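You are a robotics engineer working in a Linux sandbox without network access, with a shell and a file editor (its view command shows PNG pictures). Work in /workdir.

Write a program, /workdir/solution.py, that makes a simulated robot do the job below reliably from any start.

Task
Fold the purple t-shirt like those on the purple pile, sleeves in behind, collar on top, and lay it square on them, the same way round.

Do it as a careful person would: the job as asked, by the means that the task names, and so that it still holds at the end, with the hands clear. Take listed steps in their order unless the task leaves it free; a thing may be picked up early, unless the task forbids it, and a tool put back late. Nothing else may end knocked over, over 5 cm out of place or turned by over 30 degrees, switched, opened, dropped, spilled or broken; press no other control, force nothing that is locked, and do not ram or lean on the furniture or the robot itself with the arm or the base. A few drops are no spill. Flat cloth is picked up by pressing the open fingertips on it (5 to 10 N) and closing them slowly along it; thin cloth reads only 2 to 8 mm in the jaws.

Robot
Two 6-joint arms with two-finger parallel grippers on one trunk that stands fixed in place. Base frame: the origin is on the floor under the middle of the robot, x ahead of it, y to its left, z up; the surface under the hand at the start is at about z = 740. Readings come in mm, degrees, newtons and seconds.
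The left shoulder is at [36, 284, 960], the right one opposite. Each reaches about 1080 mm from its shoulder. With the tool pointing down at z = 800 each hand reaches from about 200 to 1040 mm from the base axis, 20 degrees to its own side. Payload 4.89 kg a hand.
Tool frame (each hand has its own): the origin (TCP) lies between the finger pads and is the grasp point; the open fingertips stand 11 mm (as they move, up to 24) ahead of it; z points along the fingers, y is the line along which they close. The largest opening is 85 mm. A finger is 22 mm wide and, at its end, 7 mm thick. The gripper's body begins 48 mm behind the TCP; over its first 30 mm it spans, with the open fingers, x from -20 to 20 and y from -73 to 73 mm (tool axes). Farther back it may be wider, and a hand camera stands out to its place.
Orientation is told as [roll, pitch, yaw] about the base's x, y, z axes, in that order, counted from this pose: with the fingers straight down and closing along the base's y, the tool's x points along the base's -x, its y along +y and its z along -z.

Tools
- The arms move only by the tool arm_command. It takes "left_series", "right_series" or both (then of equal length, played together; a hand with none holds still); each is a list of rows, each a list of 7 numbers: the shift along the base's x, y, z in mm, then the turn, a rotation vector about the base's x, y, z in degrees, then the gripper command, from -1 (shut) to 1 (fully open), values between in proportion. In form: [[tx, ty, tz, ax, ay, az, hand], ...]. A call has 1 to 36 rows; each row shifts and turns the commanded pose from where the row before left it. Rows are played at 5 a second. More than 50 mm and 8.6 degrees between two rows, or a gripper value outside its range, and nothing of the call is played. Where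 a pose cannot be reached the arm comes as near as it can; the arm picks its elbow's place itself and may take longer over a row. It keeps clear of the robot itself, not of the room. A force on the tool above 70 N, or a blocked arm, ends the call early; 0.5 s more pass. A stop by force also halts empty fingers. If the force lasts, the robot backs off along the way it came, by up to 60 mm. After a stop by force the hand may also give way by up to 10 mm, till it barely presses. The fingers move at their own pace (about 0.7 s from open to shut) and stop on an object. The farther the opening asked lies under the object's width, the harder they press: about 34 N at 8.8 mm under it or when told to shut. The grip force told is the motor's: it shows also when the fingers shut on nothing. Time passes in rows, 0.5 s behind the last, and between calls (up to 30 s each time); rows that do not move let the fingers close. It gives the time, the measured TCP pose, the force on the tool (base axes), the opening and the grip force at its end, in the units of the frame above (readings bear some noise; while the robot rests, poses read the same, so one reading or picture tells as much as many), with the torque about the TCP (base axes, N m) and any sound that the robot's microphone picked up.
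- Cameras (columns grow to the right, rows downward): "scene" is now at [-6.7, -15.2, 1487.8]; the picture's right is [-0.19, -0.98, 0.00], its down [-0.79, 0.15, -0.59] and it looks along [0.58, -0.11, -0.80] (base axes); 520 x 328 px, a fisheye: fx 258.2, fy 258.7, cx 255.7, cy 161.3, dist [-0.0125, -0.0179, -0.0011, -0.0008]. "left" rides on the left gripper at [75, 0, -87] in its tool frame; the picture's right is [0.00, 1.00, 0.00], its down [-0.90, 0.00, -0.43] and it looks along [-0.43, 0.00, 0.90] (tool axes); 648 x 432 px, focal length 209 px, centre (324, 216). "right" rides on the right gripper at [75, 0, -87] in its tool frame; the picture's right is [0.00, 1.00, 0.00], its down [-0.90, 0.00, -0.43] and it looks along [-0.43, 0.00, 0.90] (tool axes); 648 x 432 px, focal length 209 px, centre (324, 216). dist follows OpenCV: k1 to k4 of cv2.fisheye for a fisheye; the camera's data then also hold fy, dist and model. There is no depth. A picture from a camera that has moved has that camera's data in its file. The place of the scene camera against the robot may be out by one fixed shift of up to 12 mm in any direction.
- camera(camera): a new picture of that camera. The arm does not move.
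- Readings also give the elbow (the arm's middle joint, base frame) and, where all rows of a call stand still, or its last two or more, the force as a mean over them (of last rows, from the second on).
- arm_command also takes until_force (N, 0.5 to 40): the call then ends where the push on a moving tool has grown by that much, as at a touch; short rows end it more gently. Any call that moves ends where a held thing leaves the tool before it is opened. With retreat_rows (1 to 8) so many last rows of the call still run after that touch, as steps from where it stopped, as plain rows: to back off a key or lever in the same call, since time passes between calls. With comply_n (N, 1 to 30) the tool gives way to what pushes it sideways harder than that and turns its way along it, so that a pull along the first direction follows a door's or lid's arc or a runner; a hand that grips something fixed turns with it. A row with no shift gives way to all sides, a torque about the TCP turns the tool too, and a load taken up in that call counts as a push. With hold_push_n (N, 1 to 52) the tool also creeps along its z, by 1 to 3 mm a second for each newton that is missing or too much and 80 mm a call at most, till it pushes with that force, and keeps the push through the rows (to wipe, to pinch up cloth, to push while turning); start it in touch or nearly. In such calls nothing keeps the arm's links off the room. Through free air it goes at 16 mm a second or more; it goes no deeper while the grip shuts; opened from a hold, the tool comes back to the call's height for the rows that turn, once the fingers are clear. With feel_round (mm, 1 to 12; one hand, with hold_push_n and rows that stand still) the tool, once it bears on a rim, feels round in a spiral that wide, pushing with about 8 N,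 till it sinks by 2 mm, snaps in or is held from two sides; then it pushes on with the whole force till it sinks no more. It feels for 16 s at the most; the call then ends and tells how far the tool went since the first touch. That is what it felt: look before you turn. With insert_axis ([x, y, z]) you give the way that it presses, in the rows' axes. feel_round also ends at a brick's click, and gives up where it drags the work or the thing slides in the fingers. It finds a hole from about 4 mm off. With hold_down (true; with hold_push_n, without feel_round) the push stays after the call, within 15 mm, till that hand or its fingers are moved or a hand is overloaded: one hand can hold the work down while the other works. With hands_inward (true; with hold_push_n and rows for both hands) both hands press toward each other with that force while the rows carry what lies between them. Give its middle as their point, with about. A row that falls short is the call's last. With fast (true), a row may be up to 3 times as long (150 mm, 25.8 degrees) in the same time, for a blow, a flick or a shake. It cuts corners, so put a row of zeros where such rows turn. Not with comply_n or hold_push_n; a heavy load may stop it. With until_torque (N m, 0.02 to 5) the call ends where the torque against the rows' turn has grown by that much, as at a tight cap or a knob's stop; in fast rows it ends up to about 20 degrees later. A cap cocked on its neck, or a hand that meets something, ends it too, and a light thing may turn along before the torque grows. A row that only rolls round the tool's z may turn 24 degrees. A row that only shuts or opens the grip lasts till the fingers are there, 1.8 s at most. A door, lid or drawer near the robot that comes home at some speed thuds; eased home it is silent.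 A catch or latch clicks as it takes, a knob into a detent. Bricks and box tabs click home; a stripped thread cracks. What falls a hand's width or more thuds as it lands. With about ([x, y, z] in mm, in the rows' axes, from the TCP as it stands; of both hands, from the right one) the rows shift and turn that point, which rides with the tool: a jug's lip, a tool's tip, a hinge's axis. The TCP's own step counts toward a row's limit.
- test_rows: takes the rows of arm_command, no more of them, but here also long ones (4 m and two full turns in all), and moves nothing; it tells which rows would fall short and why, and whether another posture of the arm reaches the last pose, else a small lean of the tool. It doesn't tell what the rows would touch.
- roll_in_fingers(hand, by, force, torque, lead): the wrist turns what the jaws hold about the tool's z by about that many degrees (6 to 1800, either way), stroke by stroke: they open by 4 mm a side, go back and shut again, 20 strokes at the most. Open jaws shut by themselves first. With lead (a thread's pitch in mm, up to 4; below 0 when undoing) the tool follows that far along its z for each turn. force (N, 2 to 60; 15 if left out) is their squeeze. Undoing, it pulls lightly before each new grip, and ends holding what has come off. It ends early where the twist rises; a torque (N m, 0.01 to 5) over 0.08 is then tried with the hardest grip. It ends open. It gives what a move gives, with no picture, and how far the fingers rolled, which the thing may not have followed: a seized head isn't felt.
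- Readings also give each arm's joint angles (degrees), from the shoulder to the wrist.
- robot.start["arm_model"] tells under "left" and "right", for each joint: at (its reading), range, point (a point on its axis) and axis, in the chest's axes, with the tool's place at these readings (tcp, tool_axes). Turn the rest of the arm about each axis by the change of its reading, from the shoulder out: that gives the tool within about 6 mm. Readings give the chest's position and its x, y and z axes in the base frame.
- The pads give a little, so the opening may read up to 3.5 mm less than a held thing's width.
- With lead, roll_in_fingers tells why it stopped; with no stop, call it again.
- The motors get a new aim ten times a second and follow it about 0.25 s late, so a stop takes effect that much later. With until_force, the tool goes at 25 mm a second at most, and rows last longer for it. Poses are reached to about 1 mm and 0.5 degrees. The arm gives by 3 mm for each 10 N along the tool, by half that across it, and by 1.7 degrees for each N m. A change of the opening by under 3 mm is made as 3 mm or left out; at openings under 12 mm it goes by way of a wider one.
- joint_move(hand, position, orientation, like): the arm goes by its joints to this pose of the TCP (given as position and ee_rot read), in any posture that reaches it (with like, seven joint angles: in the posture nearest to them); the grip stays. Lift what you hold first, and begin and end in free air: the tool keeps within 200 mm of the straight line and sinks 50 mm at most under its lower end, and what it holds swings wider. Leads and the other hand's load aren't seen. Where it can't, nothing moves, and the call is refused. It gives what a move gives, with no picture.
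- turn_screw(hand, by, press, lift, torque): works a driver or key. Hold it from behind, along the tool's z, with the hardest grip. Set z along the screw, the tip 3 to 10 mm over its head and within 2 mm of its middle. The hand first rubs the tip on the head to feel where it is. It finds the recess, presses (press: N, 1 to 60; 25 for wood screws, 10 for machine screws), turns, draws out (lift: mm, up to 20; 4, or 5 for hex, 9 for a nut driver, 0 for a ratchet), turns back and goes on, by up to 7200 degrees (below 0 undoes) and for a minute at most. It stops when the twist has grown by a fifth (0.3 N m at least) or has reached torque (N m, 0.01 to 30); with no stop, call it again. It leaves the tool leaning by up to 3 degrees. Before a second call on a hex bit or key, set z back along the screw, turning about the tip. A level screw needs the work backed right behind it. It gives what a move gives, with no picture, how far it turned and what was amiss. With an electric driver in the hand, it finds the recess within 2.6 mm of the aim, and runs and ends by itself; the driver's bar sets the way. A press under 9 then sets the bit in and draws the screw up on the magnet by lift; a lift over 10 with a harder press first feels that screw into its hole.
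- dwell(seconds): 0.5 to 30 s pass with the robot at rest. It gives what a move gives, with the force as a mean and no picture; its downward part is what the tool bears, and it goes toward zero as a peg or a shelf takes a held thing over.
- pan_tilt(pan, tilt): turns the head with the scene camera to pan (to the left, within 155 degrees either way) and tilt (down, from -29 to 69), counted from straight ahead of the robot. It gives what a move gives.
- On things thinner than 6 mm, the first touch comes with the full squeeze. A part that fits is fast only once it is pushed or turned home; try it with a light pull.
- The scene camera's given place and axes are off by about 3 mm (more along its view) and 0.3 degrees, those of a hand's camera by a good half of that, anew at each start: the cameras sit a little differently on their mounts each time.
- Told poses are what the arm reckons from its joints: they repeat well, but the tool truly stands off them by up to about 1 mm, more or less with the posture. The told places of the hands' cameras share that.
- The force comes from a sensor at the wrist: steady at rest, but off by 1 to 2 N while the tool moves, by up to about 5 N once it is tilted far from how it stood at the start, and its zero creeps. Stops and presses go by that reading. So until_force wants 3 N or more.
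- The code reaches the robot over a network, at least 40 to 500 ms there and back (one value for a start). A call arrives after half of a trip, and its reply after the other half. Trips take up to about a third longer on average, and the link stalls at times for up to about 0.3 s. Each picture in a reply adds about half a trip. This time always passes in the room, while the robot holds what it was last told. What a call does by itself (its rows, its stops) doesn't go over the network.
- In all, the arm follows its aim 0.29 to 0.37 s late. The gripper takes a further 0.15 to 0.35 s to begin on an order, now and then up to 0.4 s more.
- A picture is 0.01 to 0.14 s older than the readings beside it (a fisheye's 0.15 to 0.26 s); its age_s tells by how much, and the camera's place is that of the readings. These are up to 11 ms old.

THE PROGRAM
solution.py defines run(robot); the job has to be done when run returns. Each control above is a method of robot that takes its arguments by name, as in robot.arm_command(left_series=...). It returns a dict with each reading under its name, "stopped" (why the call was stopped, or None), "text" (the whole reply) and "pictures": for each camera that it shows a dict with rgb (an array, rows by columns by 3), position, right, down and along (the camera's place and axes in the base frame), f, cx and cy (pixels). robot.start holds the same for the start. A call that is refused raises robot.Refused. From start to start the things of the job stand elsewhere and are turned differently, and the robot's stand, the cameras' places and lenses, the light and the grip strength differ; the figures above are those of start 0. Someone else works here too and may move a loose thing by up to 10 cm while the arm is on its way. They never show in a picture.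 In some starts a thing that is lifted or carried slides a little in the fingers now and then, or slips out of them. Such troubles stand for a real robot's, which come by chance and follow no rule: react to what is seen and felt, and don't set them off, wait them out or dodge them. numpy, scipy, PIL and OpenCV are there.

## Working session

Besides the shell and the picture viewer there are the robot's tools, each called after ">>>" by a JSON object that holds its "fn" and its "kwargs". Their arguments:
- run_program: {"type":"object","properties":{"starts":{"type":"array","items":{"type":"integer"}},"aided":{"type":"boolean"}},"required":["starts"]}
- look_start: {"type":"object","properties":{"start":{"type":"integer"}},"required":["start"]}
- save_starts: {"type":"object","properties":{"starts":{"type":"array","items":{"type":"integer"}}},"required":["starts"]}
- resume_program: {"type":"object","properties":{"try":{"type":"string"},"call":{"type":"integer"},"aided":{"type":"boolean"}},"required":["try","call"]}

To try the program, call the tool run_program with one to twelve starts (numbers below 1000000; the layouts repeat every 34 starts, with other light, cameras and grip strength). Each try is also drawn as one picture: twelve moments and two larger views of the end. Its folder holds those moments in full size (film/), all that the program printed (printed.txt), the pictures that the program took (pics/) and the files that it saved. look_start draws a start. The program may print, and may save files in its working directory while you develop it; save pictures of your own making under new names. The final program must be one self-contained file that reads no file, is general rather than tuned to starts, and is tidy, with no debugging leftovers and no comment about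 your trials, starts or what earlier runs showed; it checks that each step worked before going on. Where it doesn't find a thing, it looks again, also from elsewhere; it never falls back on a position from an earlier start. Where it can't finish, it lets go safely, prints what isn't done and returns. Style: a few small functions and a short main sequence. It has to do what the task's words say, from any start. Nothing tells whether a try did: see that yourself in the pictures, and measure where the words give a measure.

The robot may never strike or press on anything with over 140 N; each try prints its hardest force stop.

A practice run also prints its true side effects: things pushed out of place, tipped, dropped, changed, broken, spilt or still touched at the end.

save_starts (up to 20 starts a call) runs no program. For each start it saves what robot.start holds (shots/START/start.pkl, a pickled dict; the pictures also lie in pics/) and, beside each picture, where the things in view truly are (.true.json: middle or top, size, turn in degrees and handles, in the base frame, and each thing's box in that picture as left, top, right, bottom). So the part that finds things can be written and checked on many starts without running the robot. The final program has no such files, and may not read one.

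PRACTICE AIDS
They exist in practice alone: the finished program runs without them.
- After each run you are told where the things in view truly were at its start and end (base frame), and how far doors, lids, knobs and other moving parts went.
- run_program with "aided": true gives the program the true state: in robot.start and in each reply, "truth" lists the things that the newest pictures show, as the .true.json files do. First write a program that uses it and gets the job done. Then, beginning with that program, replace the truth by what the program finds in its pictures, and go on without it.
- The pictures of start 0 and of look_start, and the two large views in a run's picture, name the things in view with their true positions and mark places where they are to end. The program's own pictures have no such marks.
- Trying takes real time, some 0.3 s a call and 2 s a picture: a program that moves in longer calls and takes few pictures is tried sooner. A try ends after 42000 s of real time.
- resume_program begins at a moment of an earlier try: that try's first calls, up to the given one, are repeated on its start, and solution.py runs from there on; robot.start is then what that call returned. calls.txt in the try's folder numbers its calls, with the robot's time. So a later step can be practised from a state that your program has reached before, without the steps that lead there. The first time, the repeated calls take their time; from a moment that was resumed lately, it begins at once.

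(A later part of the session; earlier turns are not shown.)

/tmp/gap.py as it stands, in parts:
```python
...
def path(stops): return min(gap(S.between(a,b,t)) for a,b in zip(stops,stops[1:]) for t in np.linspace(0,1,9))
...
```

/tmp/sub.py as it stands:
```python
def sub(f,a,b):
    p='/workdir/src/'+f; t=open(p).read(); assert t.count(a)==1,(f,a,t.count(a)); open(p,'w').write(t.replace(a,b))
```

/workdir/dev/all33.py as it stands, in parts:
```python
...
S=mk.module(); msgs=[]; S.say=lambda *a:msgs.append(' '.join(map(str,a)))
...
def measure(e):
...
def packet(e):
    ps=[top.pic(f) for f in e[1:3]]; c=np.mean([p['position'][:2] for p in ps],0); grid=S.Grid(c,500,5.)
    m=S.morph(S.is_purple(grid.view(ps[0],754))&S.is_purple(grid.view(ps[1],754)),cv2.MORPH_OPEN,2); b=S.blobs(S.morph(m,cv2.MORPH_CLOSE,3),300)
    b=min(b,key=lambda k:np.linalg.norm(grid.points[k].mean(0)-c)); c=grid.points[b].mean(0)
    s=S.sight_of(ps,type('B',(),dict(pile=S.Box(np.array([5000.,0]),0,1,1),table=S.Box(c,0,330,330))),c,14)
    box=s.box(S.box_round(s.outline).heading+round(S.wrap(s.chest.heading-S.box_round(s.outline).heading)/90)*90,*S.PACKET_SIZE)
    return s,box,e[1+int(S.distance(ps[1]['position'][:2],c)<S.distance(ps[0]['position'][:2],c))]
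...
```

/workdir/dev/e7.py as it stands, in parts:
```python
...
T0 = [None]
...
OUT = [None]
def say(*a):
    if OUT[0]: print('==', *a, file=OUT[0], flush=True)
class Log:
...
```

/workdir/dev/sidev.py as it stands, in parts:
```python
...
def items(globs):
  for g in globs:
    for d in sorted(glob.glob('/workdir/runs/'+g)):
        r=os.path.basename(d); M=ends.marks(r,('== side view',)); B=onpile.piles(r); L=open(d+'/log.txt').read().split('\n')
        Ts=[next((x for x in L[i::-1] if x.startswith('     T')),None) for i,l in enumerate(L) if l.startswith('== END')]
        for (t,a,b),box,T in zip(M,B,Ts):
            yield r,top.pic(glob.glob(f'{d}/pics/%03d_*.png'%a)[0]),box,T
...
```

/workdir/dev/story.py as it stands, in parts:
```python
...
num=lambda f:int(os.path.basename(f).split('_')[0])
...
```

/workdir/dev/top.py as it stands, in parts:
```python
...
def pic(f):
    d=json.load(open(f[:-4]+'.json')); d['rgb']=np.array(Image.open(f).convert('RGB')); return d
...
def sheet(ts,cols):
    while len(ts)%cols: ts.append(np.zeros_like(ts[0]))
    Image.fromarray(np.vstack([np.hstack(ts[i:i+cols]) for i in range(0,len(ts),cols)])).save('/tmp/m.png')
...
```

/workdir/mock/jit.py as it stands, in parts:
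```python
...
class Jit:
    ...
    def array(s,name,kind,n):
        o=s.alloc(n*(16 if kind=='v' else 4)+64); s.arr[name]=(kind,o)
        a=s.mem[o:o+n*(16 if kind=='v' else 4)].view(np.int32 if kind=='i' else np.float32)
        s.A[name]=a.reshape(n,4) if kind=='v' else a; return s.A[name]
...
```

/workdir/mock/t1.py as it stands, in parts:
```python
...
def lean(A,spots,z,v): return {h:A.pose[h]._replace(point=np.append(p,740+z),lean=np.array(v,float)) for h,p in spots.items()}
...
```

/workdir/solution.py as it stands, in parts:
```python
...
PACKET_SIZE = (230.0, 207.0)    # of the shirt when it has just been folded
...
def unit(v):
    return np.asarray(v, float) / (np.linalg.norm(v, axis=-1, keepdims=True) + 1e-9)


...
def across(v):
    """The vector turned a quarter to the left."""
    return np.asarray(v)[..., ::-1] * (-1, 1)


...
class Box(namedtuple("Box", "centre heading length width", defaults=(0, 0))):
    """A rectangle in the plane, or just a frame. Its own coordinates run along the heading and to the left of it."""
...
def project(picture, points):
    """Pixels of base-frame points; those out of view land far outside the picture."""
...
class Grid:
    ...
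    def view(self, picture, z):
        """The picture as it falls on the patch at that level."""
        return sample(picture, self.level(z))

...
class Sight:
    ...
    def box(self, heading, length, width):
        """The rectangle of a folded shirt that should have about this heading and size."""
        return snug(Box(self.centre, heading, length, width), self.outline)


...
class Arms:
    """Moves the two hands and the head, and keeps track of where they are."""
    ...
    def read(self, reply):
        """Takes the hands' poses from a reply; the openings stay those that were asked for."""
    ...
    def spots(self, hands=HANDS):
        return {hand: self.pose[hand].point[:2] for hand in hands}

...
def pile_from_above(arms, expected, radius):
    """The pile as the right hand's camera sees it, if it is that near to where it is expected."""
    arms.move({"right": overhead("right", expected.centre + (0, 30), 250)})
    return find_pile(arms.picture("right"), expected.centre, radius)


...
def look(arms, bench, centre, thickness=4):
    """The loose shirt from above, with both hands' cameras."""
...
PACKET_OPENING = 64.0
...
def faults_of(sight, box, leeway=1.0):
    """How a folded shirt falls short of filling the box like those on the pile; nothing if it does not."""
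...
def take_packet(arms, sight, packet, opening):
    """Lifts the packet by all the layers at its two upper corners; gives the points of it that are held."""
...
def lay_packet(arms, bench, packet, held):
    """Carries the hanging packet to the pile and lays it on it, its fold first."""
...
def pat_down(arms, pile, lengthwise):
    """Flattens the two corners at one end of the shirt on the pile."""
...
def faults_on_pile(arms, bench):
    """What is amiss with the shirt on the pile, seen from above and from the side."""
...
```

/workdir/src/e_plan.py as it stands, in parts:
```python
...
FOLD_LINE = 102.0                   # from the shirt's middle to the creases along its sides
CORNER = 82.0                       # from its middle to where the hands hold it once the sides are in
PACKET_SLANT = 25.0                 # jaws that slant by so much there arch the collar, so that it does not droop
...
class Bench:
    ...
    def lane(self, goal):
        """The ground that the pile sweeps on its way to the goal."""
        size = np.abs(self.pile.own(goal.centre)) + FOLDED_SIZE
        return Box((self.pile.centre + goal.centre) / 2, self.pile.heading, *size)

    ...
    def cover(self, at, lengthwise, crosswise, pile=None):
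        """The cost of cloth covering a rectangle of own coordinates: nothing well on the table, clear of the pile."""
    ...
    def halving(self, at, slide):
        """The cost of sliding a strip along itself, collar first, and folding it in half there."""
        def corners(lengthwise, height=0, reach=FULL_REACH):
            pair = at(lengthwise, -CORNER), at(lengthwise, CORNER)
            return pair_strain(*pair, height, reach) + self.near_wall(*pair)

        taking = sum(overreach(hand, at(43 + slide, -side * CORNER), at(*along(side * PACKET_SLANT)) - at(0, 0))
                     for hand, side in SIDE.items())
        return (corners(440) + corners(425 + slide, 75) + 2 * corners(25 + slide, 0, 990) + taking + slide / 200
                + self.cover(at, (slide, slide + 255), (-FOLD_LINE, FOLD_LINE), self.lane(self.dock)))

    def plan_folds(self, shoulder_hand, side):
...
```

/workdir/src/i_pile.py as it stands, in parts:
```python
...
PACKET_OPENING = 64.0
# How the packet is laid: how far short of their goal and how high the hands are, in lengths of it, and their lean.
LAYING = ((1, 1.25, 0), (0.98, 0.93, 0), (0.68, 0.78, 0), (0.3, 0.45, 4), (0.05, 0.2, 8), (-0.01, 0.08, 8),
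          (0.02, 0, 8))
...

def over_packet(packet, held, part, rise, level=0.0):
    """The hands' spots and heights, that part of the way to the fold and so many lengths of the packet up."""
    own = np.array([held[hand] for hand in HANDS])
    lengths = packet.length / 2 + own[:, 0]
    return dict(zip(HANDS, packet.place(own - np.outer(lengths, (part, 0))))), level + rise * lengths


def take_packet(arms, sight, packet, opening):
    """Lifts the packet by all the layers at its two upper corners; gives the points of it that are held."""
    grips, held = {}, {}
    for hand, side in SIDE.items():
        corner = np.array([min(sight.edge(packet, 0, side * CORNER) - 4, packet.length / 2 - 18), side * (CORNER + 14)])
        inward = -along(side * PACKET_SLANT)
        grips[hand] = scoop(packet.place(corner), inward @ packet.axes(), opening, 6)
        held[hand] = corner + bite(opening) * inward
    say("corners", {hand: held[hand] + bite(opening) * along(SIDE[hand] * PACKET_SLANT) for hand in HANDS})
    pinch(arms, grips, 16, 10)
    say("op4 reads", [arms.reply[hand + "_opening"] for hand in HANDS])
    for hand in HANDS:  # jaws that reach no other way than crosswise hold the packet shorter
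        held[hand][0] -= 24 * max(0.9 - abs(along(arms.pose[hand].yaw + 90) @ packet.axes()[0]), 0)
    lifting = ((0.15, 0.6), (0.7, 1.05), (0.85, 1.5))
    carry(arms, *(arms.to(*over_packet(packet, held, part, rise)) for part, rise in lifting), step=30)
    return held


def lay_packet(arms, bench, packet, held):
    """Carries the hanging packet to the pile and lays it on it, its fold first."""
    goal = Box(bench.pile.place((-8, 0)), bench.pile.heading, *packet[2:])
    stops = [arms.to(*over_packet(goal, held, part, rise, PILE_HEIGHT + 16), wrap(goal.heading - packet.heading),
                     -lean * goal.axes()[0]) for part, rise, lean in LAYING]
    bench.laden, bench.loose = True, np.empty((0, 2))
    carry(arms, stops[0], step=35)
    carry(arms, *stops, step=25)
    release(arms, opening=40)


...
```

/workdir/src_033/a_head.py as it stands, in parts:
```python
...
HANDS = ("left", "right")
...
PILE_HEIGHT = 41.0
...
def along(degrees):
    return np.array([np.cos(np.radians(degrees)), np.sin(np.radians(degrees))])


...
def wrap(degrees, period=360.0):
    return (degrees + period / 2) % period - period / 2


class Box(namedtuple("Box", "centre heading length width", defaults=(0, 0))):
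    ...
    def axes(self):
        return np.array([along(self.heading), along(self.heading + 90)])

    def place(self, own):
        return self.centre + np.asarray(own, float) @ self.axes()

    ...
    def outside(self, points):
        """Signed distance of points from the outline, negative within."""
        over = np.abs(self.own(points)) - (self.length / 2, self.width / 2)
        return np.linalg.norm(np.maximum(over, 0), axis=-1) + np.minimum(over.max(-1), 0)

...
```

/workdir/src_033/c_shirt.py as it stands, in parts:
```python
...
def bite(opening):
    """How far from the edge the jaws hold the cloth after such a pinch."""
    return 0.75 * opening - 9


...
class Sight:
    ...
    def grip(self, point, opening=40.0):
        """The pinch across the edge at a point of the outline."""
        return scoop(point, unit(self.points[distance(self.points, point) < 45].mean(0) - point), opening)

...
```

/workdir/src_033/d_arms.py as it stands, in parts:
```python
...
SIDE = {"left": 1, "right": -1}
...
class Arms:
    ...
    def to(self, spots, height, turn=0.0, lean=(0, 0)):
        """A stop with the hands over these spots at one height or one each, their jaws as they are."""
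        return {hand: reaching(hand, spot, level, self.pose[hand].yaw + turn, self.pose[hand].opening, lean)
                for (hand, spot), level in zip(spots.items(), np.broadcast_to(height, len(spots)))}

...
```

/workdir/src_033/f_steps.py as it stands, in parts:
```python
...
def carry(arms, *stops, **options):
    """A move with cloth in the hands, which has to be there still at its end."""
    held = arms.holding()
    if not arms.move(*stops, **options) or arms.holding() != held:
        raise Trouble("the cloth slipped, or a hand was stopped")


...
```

View /tmp/m.png

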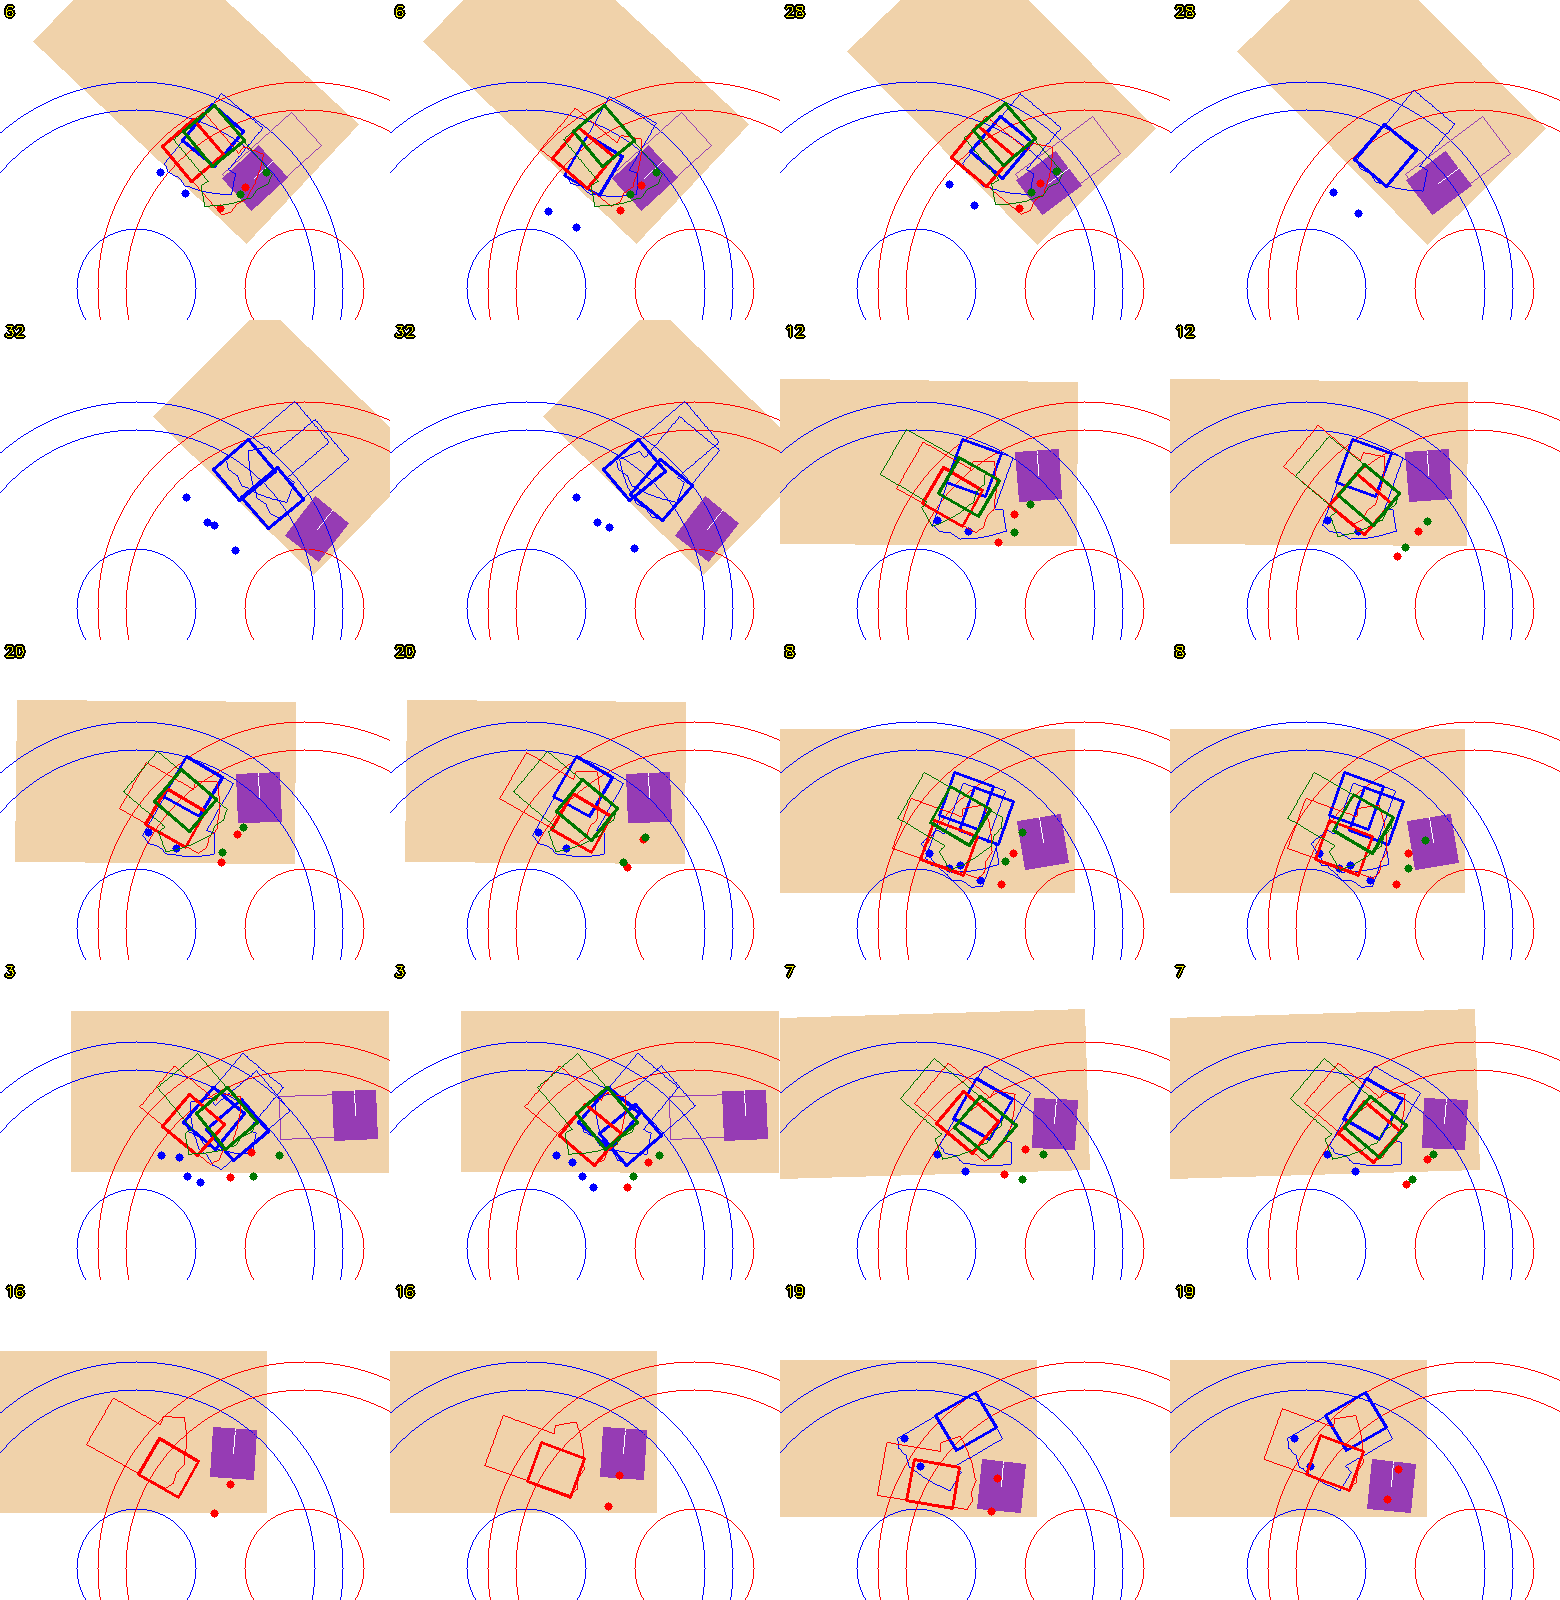

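```bash
cd /workdir; python3 - <<'E'
import sys; sys.path.insert(0,'/tmp')
from sub import sub
sub('e_plan.py','''        return (corners(440) + corners(425 + slide, 75) + 2 * corners(25 + slide, 0, 990) + taking + slide / 200
                + self.cover(at, (slide, slide + 255), (-FOLD_LINE, FOLD_LINE), self.lane(self.dock)))
''','''        brushing = np.maximum(CORNER - self.pile.outside(at(380 + slide, 0)), 0) / 100
        return (corners(440) + corners(425 + slide, 75) + 2 * corners(25 + slide, 0, 990) + taking + brushing
                + slide / 200 + self.cover(at, (slide, slide + 255), (-110, 110), self.lane(self.dock)))
''')
sub('i_pile.py','''def over_packet(packet, held, part, rise, level=0.0):
    """The hands' spots and heights, that part of the way to the fold and so many lengths of the packet up."""
    own = np.array([held[hand] for hand in HANDS])
    lengths = packet.length / 2 + own[:, 0]
    return dict(zip(HANDS, packet.place(own - np.outer(lengths, (part, 0))))), level + rise * lengths
''','''def over_packet(arms, packet, held, part, rise, lean=0.0, level=0.0, turn=0.0):
    """A stop with the hands that part of the way to the fold and so many lengths of the packet up."""
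    stop = {}
    for hand, (point, tilt) in held.items():
        length = packet.length / 2 + point[0]
        stop |= arms.to({hand: packet.place(point - (part * length, 0))}, level + rise * length, turn,
                        (tilt - (lean, 0)) @ packet.axes())
    return stop
''')
sub('i_pile.py','''    """Lifts the packet by all the layers at its two upper corners; gives the points of it that are held."""
    grips, held = {}, {}
''','''    """Lifts the packet by all the layers at its two upper corners; gives each hand's point of it and its tilt."""
    grips, points, held = {}, {}, {}
''')
sub('i_pile.py','''        held[hand] = corner + bite(opening) * inward
    say("corners", {hand: held[hand] + bite(opening) * along(SIDE[hand] * PACKET_SLANT) for hand in HANDS})
''','''        points[hand] = corner + bite(opening) * inward
''')
sub('i_pile.py','''    for hand in HANDS:  # jaws that reach no other way than crosswise hold the packet shorter
        held[hand][0] -= 24 * max(0.9 - abs(along(arms.pose[hand].yaw + 90) @ packet.axes()[0]), 0)
    lifting = ((0.15, 0.6), (0.7, 1.05), (0.85, 1.5))
    carry(arms, *(arms.to(*over_packet(packet, held, part, rise)) for part, rise in lifting), step=30)
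''','''    for hand, grip in grips.items():  # an outstretched hand may lean, and hold the packet crosswise and so shorter
        pose = arms.pose[hand]
        shorter = SHORTER * max(0.9 - abs(along(pose.yaw + 90) @ packet.axes()[0]), 0)
        held[hand] = points[hand] - (shorter, 0), packet.axes() @ (pose.lean - grip.dip * grip.inward)
    say("held", held)
    carry(arms, *(over_packet(arms, packet, held, *stage) for stage in LIFTING), step=30)
''')
sub('i_pile.py','''    stops = [arms.to(*over_packet(goal, held, part, rise, PILE_HEIGHT + 16), wrap(goal.heading - packet.heading),
                     -lean * goal.axes()[0]) for part, rise, lean in LAYING]
''','''    turn = wrap(goal.heading - packet.heading)
    stops = [over_packet(arms, goal, held, *stage, PILE_HEIGHT + 16, turn) for stage in LAYING]
''')
sub('i_pile.py','''# How the packet is laid: how far short of their goal and how high the hands are, in lengths of it, and their lean.
''','''SHORTER = 24
# How the packet is lifted and laid: how far towards its fold and how high the hands are, in its lengths; their lean.
LIFTING = ((0.15, 0.6), (0.7, 1.05), (0.85, 1.5))
''')
E
cat dev/e7.py; cat dev/tail.py; sed -n 58,90p runs/033_start417/calls.txt | tr '\n' ';'; echo; sed -n 58,82p runs/033_start420/calls.txt | tr '\n' ';'; python3 /tmp/pl5.py 6 28 8 19 16 12
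```

```text
import os, time
V = dict(cap=6300, redo=5200, peek=1)
T0 = [None]
def late(limit): return T0[0] is not None and time.time() - T0[0] > limit
OUT = [None]
def say(*a):
    if OUT[0]: print('==', *a, file=OUT[0], flush=True)
class Log:
    def __init__(s,r):
        s.r=r; s.start=r.start; s.Refused=r.Refused; s.t0=time.time(); s.n=0; s.last=None; s.note(r.start,'start')
    def note(s,o,tag):
        T=[t for t in o.get('truth') or [] if t['name']=='purple t-shirt']; P=[t for t in o.get('truth') or [] if t['name'].startswith('folded')]
        f=lambda v:' '.join('%.0f'%x for x in v); p=lambda *a:print(*a,file=OUT[0],flush=True)
        if 'clock' not in o: p('#%d %s'%(s.n,tag)); return o
        p('#%d %s t=%.1f real=%.0f'%(s.n,tag,o['clock'],time.time()-s.t0),*['%s(%s|%s|F %s|o %.1f)'%(h[0],f(o[h+'_position']),f(o[h+'_ee_rot']),f(o[h+'_contact_force']),o[h+'_opening']) for h in HANDS],(o['stopped'] or '')[:120])
        for line in o.get('text','').split('\n'):
            if 'short' in line or 'could not' in line or 'sound' in line: p('     !',line[:200])
        if T:
            t=' '.join(['     T',' | '.join(f(c) for c in T[0].get('own_corners',[])),'N',f(T[0].get('neck',[])),str({k:v for k,v in T[0].items() if k not in('name','own_corners','neck','box')})])
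            if t!=s.last: p(t)
            s.last=t
        if P and tag.startswith(('start','camera s')): p('     P',[(q['centre'],q['yaw']+90) for q in P])
        return o
    def __getattr__(s,k):
        def call(**kw):
            s.n+=1
            return s.note(getattr(s.r,k)(**kw),k[:6]+' '+(kw.get('camera') or ''))
        return call

X = dict(open=24, out=0, up=2, step=20, low=50, turn=(42, 60, 60), far=0)
def landing(arms):
    for h in HANDS: arms.pose[h] = arms.pose[h]._replace(opening=0.0)
    l, r = arms.spots().values(); heading = bearing(l - r) + 90; fold = 224
    slid = Box((l + r) / 2, heading).moved((-fold, 0)); b = distance(l, r) / 2
    bench = type('B', (), dict(pile=Box(np.array([441., -491.]), -37, 215, 200), table=Box(slid.centre, 0, 2000, 2000)))
    hem = hem_of(arms, bench, slid); held = {'left': (428 + X['far'], -b), 'right': (428 + X['far'], b)}
    def stop(frame, part, height, lean=0, turn=0):
        spots = {hand: frame.place((fold + part * (a - fold), b)) for hand, (a, b) in held.items()}
        return {h: arms.to({h: spots[h]}, height, SIDE[h] * turn, lean * frame.axes()[0])[h] for h in HANDS}
    carry(arms, stop(hem, -0.6, 90, 15, X['turn'][0]), stop(hem, -0.92, 62, 25, X['turn'][1]), stop(hem, -1, X['low'], 25, X['turn'][2]), step=40)
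    say('lean', [arms.pose[h].lean @ hem.axes()[0] for h in HANDS], 'reach', [distance(arms.pose[h].point[:2], BASE[h]) for h in HANDS])
    return bench, hem
def judge(arms, bench, hem):
    sight = look(arms, bench, hem.place((115, 0)), 14); packet = sight.box(hem.heading + 180, *PACKET_SIZE)
    print(X, packet, faults_of(sight, packet, 1)); say('packet', packet)
    return sight, packet
def run(robot):
    OUT[0] = open('log.txt', 'w'); np.set_printoptions(suppress=True, precision=1, linewidth=200, legacy='1.25'); T0[0] = time.time()
    arms = Arms(Log(robot)); bench, hem = landing(arms)
    if X['out']:
        arms.jaws({h: [X['open']] for h in HANDS})
        arms.move({h: reaching(h, p.point[:2] - X['out'] * hem.axes()[0], arms.height(h) + X['up'], p.yaw, p.opening, p.lean) for h, p in arms.pose.items()}, step=X['step'])
    release(arms, opening=X['open'])
    sight, packet = judge(arms, bench, hem)
    pile = pile_from_above(arms, bench.pile, 150); say('pile', pile); bench.pile = pile
    lay_packet(arms, bench, packet, take_packet(arms, sight, packet, PACKET_OPENING))
    for lengthwise in (78, -88):
        pat_down(arms, bench.pile, lengthwise)
    print(faults_on_pile(arms, bench))


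import os, time
V = dict(cap=6300, redo=5200, peek=1)
T0 = [None]
def late(limit): return T0[0] is not None and time.time() - T0[0] > limit
OUT = [None]
def say(*a):
    if OUT[0]: print('==', *a, file=OUT[0], flush=True)
class Log:
    def __init__(s,r):
        s.r=r; s.start=r.start; s.Refused=r.Refused; s.t0=time.time(); s.n=0; s.last=None; s.note(r.start,'start')
    def note(s,o,tag):
        T=[t for t in o.get('truth') or [] if t['name']=='purple t-shirt']; P=[t for t in o.get('truth') or [] if t['name'].startswith('folded')]
        f=lambda v:' '.join('%.0f'%x for x in v); p=lambda *a:print(*a,file=OUT[0],flush=True)
        if 'clock' not in o: p('#%d %s'%(s.n,tag)); return o
        p('#%d %s t=%.1f real=%.0f'%(s.n,tag,o['clock'],time.time()-s.t0),*['%s(%s|%s|F %s|o %.1f)'%(h[0],f(o[h+'_position']),f(o[h+'_ee_rot']),f(o[h+'_contact_force']),o[h+'_opening']) for h in HANDS],(o['stopped'] or '')[:120])
        for line in o.get('text','').split('\n'):
            if 'short' in line or 'could not' in line or 'sound' in line: p('     !',line[:200])
        if T:
            t=' '.join(['     T',' | '.join(f(c) for c in T[0].get('own_corners',[])),'N',f(T[0].get('neck',[])),str({k:v for k,v in T[0].items() if k not in('name','own_corners','neck','box')})])
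            if t!=s.last: p(t)
            s.last=t
        if P and tag.startswith(('start','camera s')): p('     P',[(q['centre'],q['yaw']+90) for q in P])
        return o
    def __getattr__(s,k):
        def call(**kw):
            s.n+=1
            return s.note(getattr(s.r,k)(**kw),k[:6]+' '+(kw.get('camera') or ''))
        return call
run_plain = run
def peek(arms):
    if OUT[0] and V['peek']: arms.picture('scene'); say('peek')
_fold_line, _finish, _pat_down = fold_line, finish_and_stack, pat_down
def fold_line(*a):
    line = _fold_line(*a)
    if late(V['cap'] + 900 * bool(line)): raise GiveUp('dev cap')
    return line
def finish_and_stack(arms, bench, *a):
    done = _finish(arms, bench, *a)
    if not done and late(V['cap']): raise GiveUp('dev cap, faults')
    return done and (late(V['redo']) or T0[0] is None)
def pat_down(arms, pile, lengthwise):
    if lengthwise > 0: peek(arms)
    _pat_down(arms, pile, lengthwise)
def run(robot):
    OUT[0] = open('log.txt', 'w'); np.set_printoptions(suppress=True, precision=1, linewidth=200, legacy='1.25'); T0[0] = time.time()
    say(V); log = Log(robot)
    run_plain(log)
    log.camera(camera='scene'); say('FINAL')
58 160.4 s camera;59 160.8 s camera;60 163.5 s arm_command;61 163.8 s camera;62 168.1 s arm_command;63 172.9 s arm_command;64 176.2 s arm_command;65 180.0 s arm_command;66 184.1 s arm_command;67 187.0 s arm_command;68 188.6 s arm_command;69 193.2 s arm_command;70 194.9 s arm_command;71 196.6 s arm_command;72 198.8 s arm_command;73 200.5 s arm_command;74 202.8 s arm_command;75 207.1 s arm_command;76 207.5 s camera;77 208.0 s camera;78 211.6 s arm_command;79 211.9 s camera;80 214.0 s arm_command;81 214.3 s camera;82 217.8 s arm_command;83 219.7 s pan_tilt;84 220.0 s camera;85 221.4 s arm_command;86 223.6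 s pan_tilt;87 223.9 s camera;88 229.1 s arm_command;89 235.7 s arm_command;90 240.0 s arm_command;
58 142.6 s camera;59 142.7 s camera;60 144.9 s arm_command;61 145.1 s camera;62 148.6 s arm_command;63 152.0 s arm_command;64 155.2 s arm_command;65 158.4 s arm_command;66 162.4 s arm_command;67 165.0 s arm_command;68 166.4 s arm_command;69 169.4 s arm_command;70 171.1 s arm_command;71 172.5 s arm_command;72 174.5 s arm_command;73 176.1 s arm_command;74 177.6 s arm_command;75 181.4 s arm_command;76 181.5 s camera;77 181.7 s camera;78 185.3 s arm_command;79 185.4 s camera;80 187.3 s arm_command;81 187.4 s camera;82 190.9 s arm_command;
 6 old |l+1 c14.7 s75 e47 hands out 38 x531 pk edge 155 lane 58 |r+1 c11.2 s0 e42 hands out -36 x456 pk edge 36 lane 70 |r-1 c10.3 s0 e54 hands out -161 x530 pk edge 161 lane 55
 6 new |l+1 c15.8 s150 e0 hands out 113 x473 pk edge 80 lane 63 |r+1 c14.3 s75 e44 hands out -64 x449 pk edge 17 lane 61 |r-1 c14.6 s0 e54 hands out -161 x530 pk edge 161 lane 55
28 old |l+1 c6.9 s150 e32 hands out 102 x474 pk edge 90 lane 48 |r+1 c11.3 s0 e40 hands out -62 x457 pk edge -1 lane 78 |r-1 c9.3 s0 e51 hands out -163 x538 pk edge 156 lane 74
28 new |l+1 c7.9 s225 e0 hands out 152 x434 pk edge 40 lane 34 |r-1 c13.7 s0 e51 hands out -163 x538 pk edge 156 lane 74
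 8 old |l+1 c0.7 s0 e0 hands out -139 x375 pk edge 214 lane 186 |l-1 c3.6 s0 e0 hands out -64 x300 pk edge 239 lane 69 |r+1 c1.8 s150 e0 hands out -42 x278 pk edge 88 lane 217 |r-1 c2.7 s150 e40 hands out -157 x393 pk edge 236 lane 163
 8 new |l+1 c0.7 s0 e0 hands out -139 x375 pk edge 214 lane 186 |l-1 c3.8 s0 e0 hands out -64 x300 pk edge 239 lane 69 |r+1 c2.0 s150 e0 hands out -42 x278 pk edge 88 lane 192 |r-1 c4.1 s150 e0 hands out -107 x343 pk edge 186 lane 123
19 old |l+1 c13.4 s0 e0 hands out -246 x566 pk edge 160 lane 122 |r+1 c9.5 s150 e48 hands out -24 x344 pk edge 37 lane 118
19 new |l+1 c15.0 s0 e0 hands out -246 x566 pk edge 160 lane 122 |r+1 c12.3 s225 e55 hands out -56 x376 pk edge 102 lane 82 |r-1 c16.6 s225 e55 hands out -71 x454 pk edge 212 lane 41
16 old |r+1 c5.8 s300 e35 hands out 5 x333 pk edge 74 lane 70
16 new |r+1 c9.6 s225 e44 hands out -30 x368 pk edge 76 lane 94
12 old |l+1 c7.4 s0 e0 hands out -63 x441 pk edge 239 lane 80 |r+1 c2.9 s150 e46 hands out -11 x387 pk edge 88 lane 184 |r-1 c4.3 s300 e39 hands out -62 x438 pk edge 139 lane 100
12 new |l+1 c7.5 s75 e0 hands out 8 x370 pk edge 169 lane 109 |r+1 c3.5 s300 e0 hands out 59 x317 pk edge 48 lane 97 |r-1 c7.2 s225 e0 hands out 11 x365 pk edge 96 lane 50
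```

```bash
cd /workdir; python3 - <<'E'
t=open('/workdir/dev/e7.py').read()
t=t[:t.index("X = dict(")]
t+='''SHORTER = 24
def run(robot):
    OUT[0] = open('log.txt', 'w'); np.set_printoptions(suppress=True, precision=1, linewidth=200, legacy='1.25'); T0[0] = time.time()
    arms = Arms(Log(robot)); centre = np.mean(list(arms.spots().values()), 0)
    bench = type('B', (), dict(pile=Box(np.array([548., -152.]), 13, 215, 200), table=Box(centre, 0, 2000, 2000)))
    sight = look(arms, bench, centre, 14); packet = sight.box(57, *PACKET_SIZE)
    print(packet, faults_of(sight, packet, 1))
    pile = pile_from_above(arms, bench.pile, 150); say('pile', pile); bench.pile = pile
    held = take_packet(arms, sight, packet, PACKET_OPENING); print(held)
    lay_packet(arms, bench, packet, held)
    for lengthwise in (78, -88):
        pat_down(arms, bench.pile, lengthwise)
    print(faults_on_pile(arms, bench))
'''
open('/workdir/dev/e8.py','w').write(t)
E
python3 dev/mk.py dev/e8.py; sed -n 52,60p runs/033_start417/calls.txt; cat dev/mk.py; python3 -c "
import ast;ast.parse(open('/workdir/solution.py').read())"; sed -n '/^def over_packet/,/^def pat_down/p' solution.py
```

```text
52 149.6 s camera
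53 150.1 s camera
54 153.5 s arm_command
55 155.0 s arm_command
56 157.0 s arm_command
57 160.1 s arm_command
58 160.4 s camera
59 160.8 s camera
60 163.5 s arm_command
import sys,glob,os,re
def source(tail=None,only=None):
    s=''.join(open(f).read() for f in sorted(glob.glob('/workdir/src/*.py')) if not only or os.path.basename(f)[0] in only)
    return s+(open(tail).read() if tail else '')
def final():
    s=''.join(l for l in source().splitlines(True) if not re.match(r'\s*say\(',l))
    return s
def module(tail=None,only=None,src=None):
    import types,linecache
    m=types.ModuleType('sol'); src=src or source(tail,only); name='<sol %s %s %d>'%(tail,only,len(src)); linecache.cache[name]=(len(src),None,src.splitlines(True),name); exec(compile(src,name,'exec'),m.__dict__); return m
if __name__=='__main__':
    s=source(sys.argv[1]) if len(sys.argv)>1 else final()
    compile(s,'solution.py','exec'); open('/workdir/solution.py','w').write(s)
def over_packet(arms, packet, held, part, rise, lean=0.0, level=0.0, turn=0.0):
    """A stop with the hands that part of the way to the fold and so many lengths of the packet up."""
    stop = {}
    for hand, (point, tilt) in held.items():
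        length = packet.length / 2 + point[0]
        stop |= arms.to({hand: packet.place(point - (part * length, 0))}, level + rise * length, turn,
                        (tilt - (lean, 0)) @ packet.axes())
    return stop


def take_packet(arms, sight, packet, opening):
    """Lifts the packet by all the layers at its two upper corners; gives each hand's point of it and its tilt."""
    grips, points, held = {}, {}, {}
    for hand, side in SIDE.items():
        corner = np.array([min(sight.edge(packet, 0, side * CORNER) - 4, packet.length / 2 - 18), side * (CORNER + 14)])
        inward = -along(side * PACKET_SLANT)
        grips[hand] = scoop(packet.place(corner), inward @ packet.axes(), opening, 6)
        points[hand] = corner + bite(opening) * inward
    pinch(arms, grips, 16, 10)
    say("op4 reads", [arms.reply[hand + "_opening"] for hand in HANDS])
    for hand, grip in grips.items():  # an outstretched hand may lean, and hold the packet crosswise and so shorter
        pose = arms.pose[hand]
        shorter = SHORTER * max(0.9 - abs(along(pose.yaw + 90) @ packet.axes()[0]), 0)
        held[hand] = points[hand] - (shorter, 0), packet.axes() @ (pose.lean - grip.dip * grip.inward)
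    say("held", held)
    carry(arms, *(over_packet(arms, packet, held, *stage) for stage in LIFTING), step=30)
    return held


def lay_packet(arms, bench, packet, held):
    """Carries the hanging packet to the pile and lays it on it, its fold first."""
    goal = Box(bench.pile.place((-8, 0)), bench.pile.heading, *packet[2:])
    turn = wrap(goal.heading - packet.heading)
    stops = [over_packet(arms, goal, held, *stage, PILE_HEIGHT + 16, turn) for stage in LAYING]
    bench.laden, bench.loose = True, np.empty((0, 2))
    carry(arms, stops[0], step=35)
    carry(arms, *stops, step=25)
    release(arms, opening=40)


def pat_down(arms, pile, lengthwise):
```

>>> {"fn": "resume_program", "kwargs": {"try": "033_start417", "call": 57, "aided": true}}

```text
start 417: the program ran to its end; ended at 215 s after 24 calls; force stops 0; side effects: none; picture: runs/034_start417/film.png
truly, at the start (base frame, mm): purple t-shirt middle [463.0, 122.0, 766.0], its own corners (two of the hem, then the upper outer ends) [[369.0, 157.0, 742.0], [502.0, 57.0, 742.0], [517.0, 80.0, 756.0], [431.0, 194.0, 741.0]], the middle of its top edge [579.0, 74.0, 748.0], 20% lying open; folded purple t-shirt middle [548.0, -152.0, 771.0], turned -75.0 degrees; folded purple t-shirt middle [558.0, -139.0, 750.0], turned -77.0 degrees
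truly, at the end (base frame, mm): purple t-shirt middle [530.0, -161.0, 793.0], its own corners (two of the hem, then the upper outer ends) [[628.0, -78.0, 787.0], [628.0, -213.0, 790.0], [568.0, -139.0, 795.0], [546.0, -174.0, 787.0]], the middle of its top edge [642.0, -143.0, 783.0], 29% lying open; folded purple t-shirt middle [548.0, -152.0, 771.0], turned -75.0 degrees; folded purple t-shirt middle [558.0, -139.0, 750.0], turned -77.0 degrees
Box(centre=array([676.3, 254.5]), heading=56.66158688256817, length=231.94823834284261, width=215.25274472812998) []
{'left': (array([62.6, 79.5]), array([-0.2, -0.8])), 'right': (array([ 41.7, -79.5]), array([29. , -0.3]))}
[]
```

```bash
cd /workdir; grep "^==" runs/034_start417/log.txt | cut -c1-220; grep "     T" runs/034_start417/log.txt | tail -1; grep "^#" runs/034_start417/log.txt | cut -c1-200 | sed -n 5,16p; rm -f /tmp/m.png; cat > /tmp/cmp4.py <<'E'
import sys; sys.path[:0]=['/tmp']
from all33 import *
ts=[]
for spec in sys.argv[1:]:
    r,*ns=spec.split(':'); F=sorted(glob.glob(f'/workdir/runs/{r}/pics/*.png'),key=num)
    if ns: F=[f for f in F if num(f)<=int(ns[0])]
    before,a,b,side=F[-4:]; pile,s,box,prof,faults=measure((0,0,0,before,a,b,side))
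    print(r,'on pile %.0f x %.0f'%box[2:],'off',pile.own(box.centre),'h %.0f'%np.percentile(prof,95),msgs,faults)
    p=top.pic(side); way=S.unit(np.array(p['along'][:2])); h,o=np.mgrid[135:-135:-270/400,135:-135:-270/400]
    v=cv2.remap(p['rgb'],S.project(p,np.dstack([pile.centre+o[...,None]*S.across(way),781+h]).astype(np.float32)),None,cv2.INTER_CUBIC)[:400,:400]
    ts+=[view(a,pile,792,400),view(b,pile,792,400),np.ascontiguousarray(v)]
top.sheet(ts,3)
E
python3 /tmp/cmp4.py 033_start417:102 034_start417
```

```text
== faults: moon [-54.  -0.] turn 2 out 14 creases 0.003
== pile Box(centre=array([ 548.2, -154.5]), heading=13.090170214142628, length=215.4497746715596, width=197.14809538017698)
== op4 reads [9.0, 9.9]
== held {'left': (array([62.6, 79.5]), array([-0.2, -0.8])), 'right': (array([ 41.7, -79.5]), array([29. , -0.3]))}
== faults: moon [-65.   0.] turn -4 out 16 creases 0.013
== END []
== side view [14 17 27 29 30 30 31 32 34 36 38 40 39 36 30 25 22 22 25 27 28 29 29 30  0] 39.0
     T 628 -78 787 | 628 -213 790 | 568 -139 795 | 546 -174 787 N 642 -143 783 {'centre': [530.0, -161.0, 793.0], 'corners': [[409.0, -73.0, 788.0], [442.0, -284.0, 800.0], [644.0, -258.0, 793.0], [624.0, -47.0, 806.0]], 'top_z': 819.0, 'lies_open': 0.29}
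#4 arm_co  t=165.0 real=4 l(666 372 1191|-0 -0 -90|F -1 0 0|o 85.1) r(548 -122 1013|0 0 90|F -0 0 -0|o 85.1) 
#5 camera right
#6 arm_co  t=169.8 real=12 l(646 364 781|-6 0 -8|F -0 0 1|o 64.0) r(782 262 783|1 -23 58|F -0 0 -0|o 64.0) 
#7 arm_co  t=174.9 real=90 l(649 362 771|-6 -1 -8|F 4 -7 10|o 9.0) r(779 265 773|2 -24 58|F -9 6 10|o 9.9) 
#8 arm_co  t=178.2 real=155 l(560 225 1024|-1 -0 -8|F 7 -6 -3|o 8.0) r(686 125 988|-1 -29 58|F -8 7 2|o 9.3) 
#9 arm_co  t=181.9 real=217 l(408 -105 1043|-0 -0 -52|F 1 -8 -2|o 8.0) r(438 -263 1013|-1 -29 15|F -2 9 2|o 9.0) 
#10 arm_co  t=186.1 real=289 l(584 -65 822|-8 2 -52|F -0 -7 3|o 8.0) r(589 -227 819|-1 -21 14|F 1 8 4|o 9.0) 
#11 arm_co  t=188.7 real=338 l(584 -67 822|-8 2 -52|F -1 1 0|o 40.0) r(589 -226 820|-0 -21 14|F 0 -0 0|o 39.7) 
#12 arm_co  t=190.5 real=354 l(586 -62 934|0 1 -52|F -0 0 0|o 40.0) r(584 -231 932|-1 0 14|F 0 -0 -0|o 39.7) 
#13 arm_co  t=195.1 real=376 l(606 -61 848|0 0 38|F -0 0 1|o 30.1) r(642 -212 848|0 0 -12|F 0 0 0|o 29.4) 
#14 arm_co  t=196.8 real=393 l(607 -61 817|0 0 38|F -0 1 3|o 30.1) r(641 -213 817|0 0 -12|F -0 0 1|o 29.4) 
#15 arm_co  t=198.4 real=407 l(606 -61 912|0 -0 38|F -1 0 0|o 30.1) r(642 -213 914|-0 -0 -12|F -0 -0 -0|o 29.4) 
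033_start417 on pile 231 x 224 off [-5. -1.] h 48 ['faults: moon [-50.  -4.] turn 4 out 13 creases 0.091'] []
034_start417 on pile 238 x 230 off [-10.  -2.] h 39 ['faults: moon [-65.   0.] turn -4 out 16 creases 0.013'] []
```

View /tmp/m.png

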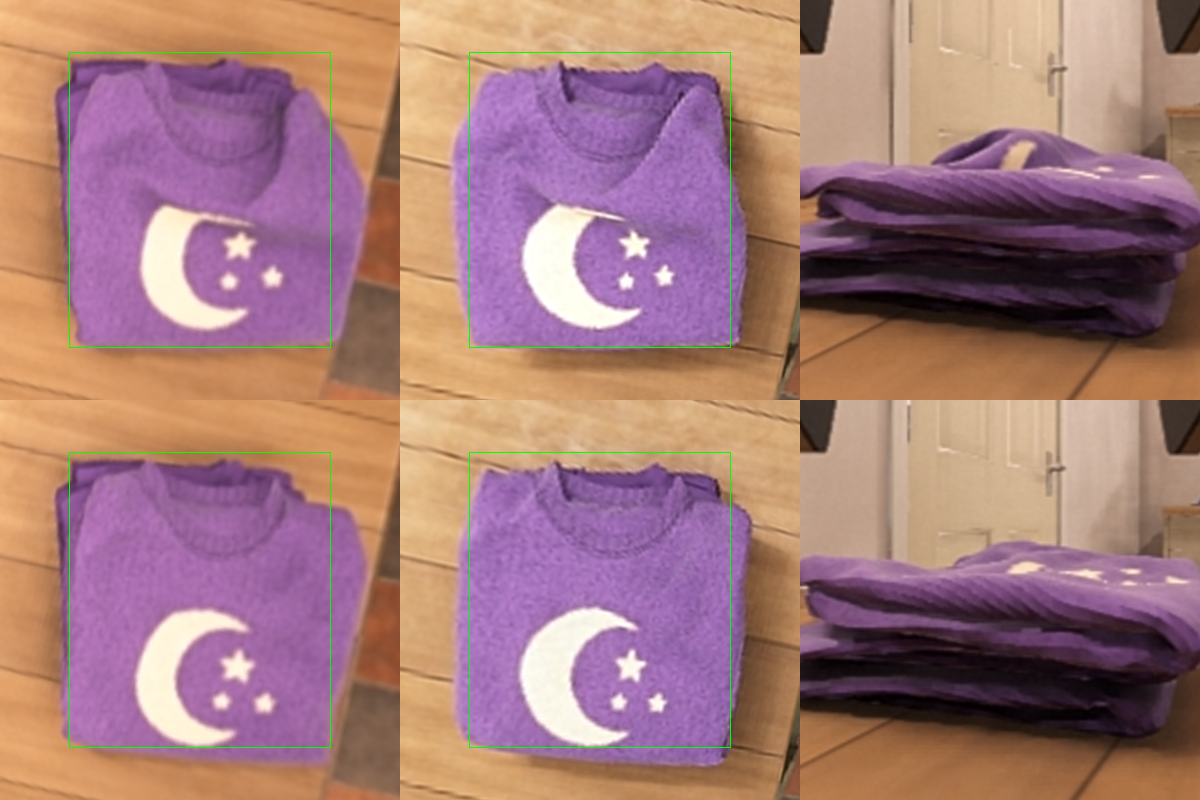

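```bash
cd /workdir; python3 - <<'E'
import sys; sys.path.insert(0,'/tmp')
from sub import sub
sub('i_pile.py','''    for hand, grip in grips.items():  # an outstretched hand may lean, and hold the packet crosswise and so shorter
        pose = arms.pose[hand]
        shorter = SHORTER * max(0.9 - abs(along(pose.yaw + 90) @ packet.axes()[0]), 0)
        held[hand] = points[hand] - (shorter, 0), packet.axes() @ (pose.lean - grip.dip * grip.inward)
''','''    for hand, grip in grips.items():  # an outstretched hand may lean, and close crosswise, which draws the side in
        pose = arms.pose[hand]
        drawn_in = 18 * max(abs(along(pose.yaw) @ packet.axes()[0]) - 0.45, 0) * SIDE[hand]
        held[hand] = points[hand] - (0, drawn_in), packet.axes() @ (pose.lean - grip.dip * grip.inward)
''')
sub('i_pile.py','SHORTER = 24\n','')
E
python3 dev/mk.py dev/e8.py
```

```text
(no output)
```

>>> {"fn": "resume_program", "kwargs": {"try": "033_start417", "call": 57, "aided": true}}

```text
start 417: the program ran to its end; ended at 214 s after 24 calls; force stops 0; side effects: none; picture: runs/035_start417/film.png
truly, at the start (base frame, mm): purple t-shirt middle [463.0, 122.0, 766.0], its own corners (two of the hem, then the upper outer ends) [[369.0, 157.0, 742.0], [502.0, 57.0, 742.0], [517.0, 80.0, 756.0], [431.0, 194.0, 741.0]], the middle of its top edge [579.0, 74.0, 748.0], 20% lying open; folded purple t-shirt middle [548.0, -152.0, 771.0], turned -75.0 degrees; folded purple t-shirt middle [558.0, -139.0, 750.0], turned -77.0 degrees
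truly, at the end (base frame, mm): purple t-shirt middle [540.0, -158.0, 793.0], its own corners (two of the hem, then the upper outer ends) [[630.0, -72.0, 787.0], [648.0, -202.0, 790.0], [570.0, -133.0, 791.0], [552.0, -170.0, 787.0]], the middle of its top edge [652.0, -131.0, 783.0], 29% lying open; folded purple t-shirt middle [548.0, -152.0, 771.0], turned -75.0 degrees; folded purple t-shirt middle [558.0, -139.0, 750.0], turned -77.0 degrees
Box(centre=array([676.2, 254.5]), heading=56.68163664537657, length=231.92916770278123, width=215.31995490879336) []
{'left': (array([62.6, 79.5]), array([-0.5, -0.6])), 'right': (array([ 62.6, -69.6]), array([29. , -0.2]))}
[]
```

```bash
cd /workdir; grep "^==" runs/035_start417/log.txt | cut -c1-220; grep "     T" runs/035_start417/log.txt | tail -1; grep "^#" runs/035_start417/log.txt | cut -c1-200 | sed -n 8,12p; rm -f /tmp/m.png; python3 /tmp/cmp4.py 034_start417 035_start417
```

```text
== faults: moon [-54.  -0.] turn 2 out 14 creases 0.003
== pile Box(centre=array([ 548.1, -154.5]), heading=13.127940656953973, length=215.57075613117388, width=197.33884693689967)
== op4 reads [9.6, 9.3]
== held {'left': (array([62.6, 79.5]), array([-0.5, -0.6])), 'right': (array([ 62.6, -69.6]), array([29. , -0.2]))}
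== faults: moon [-55.  -2.] turn 1 out 11 creases 0.025
== END []
== side view [ 0  0 11 26 30 31 32 32 33 35 36 37 38 37 33 30 29 24 22 24 28 29 29 31 30] 38.0
     T 630 -72 787 | 648 -202 790 | 570 -133 791 | 552 -170 787 N 652 -131 783 {'centre': [540.0, -158.0, 793.0], 'corners': [[411.0, -79.0, 790.0], [464.0, -285.0, 782.0], [666.0, -242.0, 792.0], [618.0, -41.0, 799.0]], 'top_z': 817.0, 'lies_open': 0.29}
#7 arm_co  t=174.6 real=128 l(648 362 771|-7 -0 -8|F 5 -8 11|o 9.6) r(779 265 773|2 -24 58|F -7 6 10|o 9.3) 
#8 arm_co  t=177.9 real=201 l(559 226 1025|-0 -0 -8|F 3 -2 -0|o 9.0) r(682 131 1019|-1 -29 58|F -3 3 -1|o 8.3) 
#9 arm_co  t=181.7 real=286 l(408 -105 1042|-1 -0 -52|F 0 -2 0|o 8.3) r(434 -253 1040|-1 -29 15|F -0 2 -0|o 8.0) 
#10 arm_co  t=185.8 real=358 l(584 -64 821|-8 3 -52|F 0 -2 2|o 8.3) r(606 -213 819|-1 -22 14|F 1 2 4|o 8.0) 
#11 arm_co  t=187.9 real=400 l(583 -64 820|-8 3 -52|F -1 0 1|o 40.3) r(606 -212 819|-0 -22 14|F 0 -0 0|o 40.0) 
034_start417 on pile 238 x 230 off [-10.  -2.] h 39 ['faults: moon [-65.   0.] turn -4 out 16 creases 0.013'] []
035_start417 on pile 231 x 227 off [-4. -1.] h 38 ['faults: moon [-54.  -2.] turn 2 out 11 creases 0.024'] []
```

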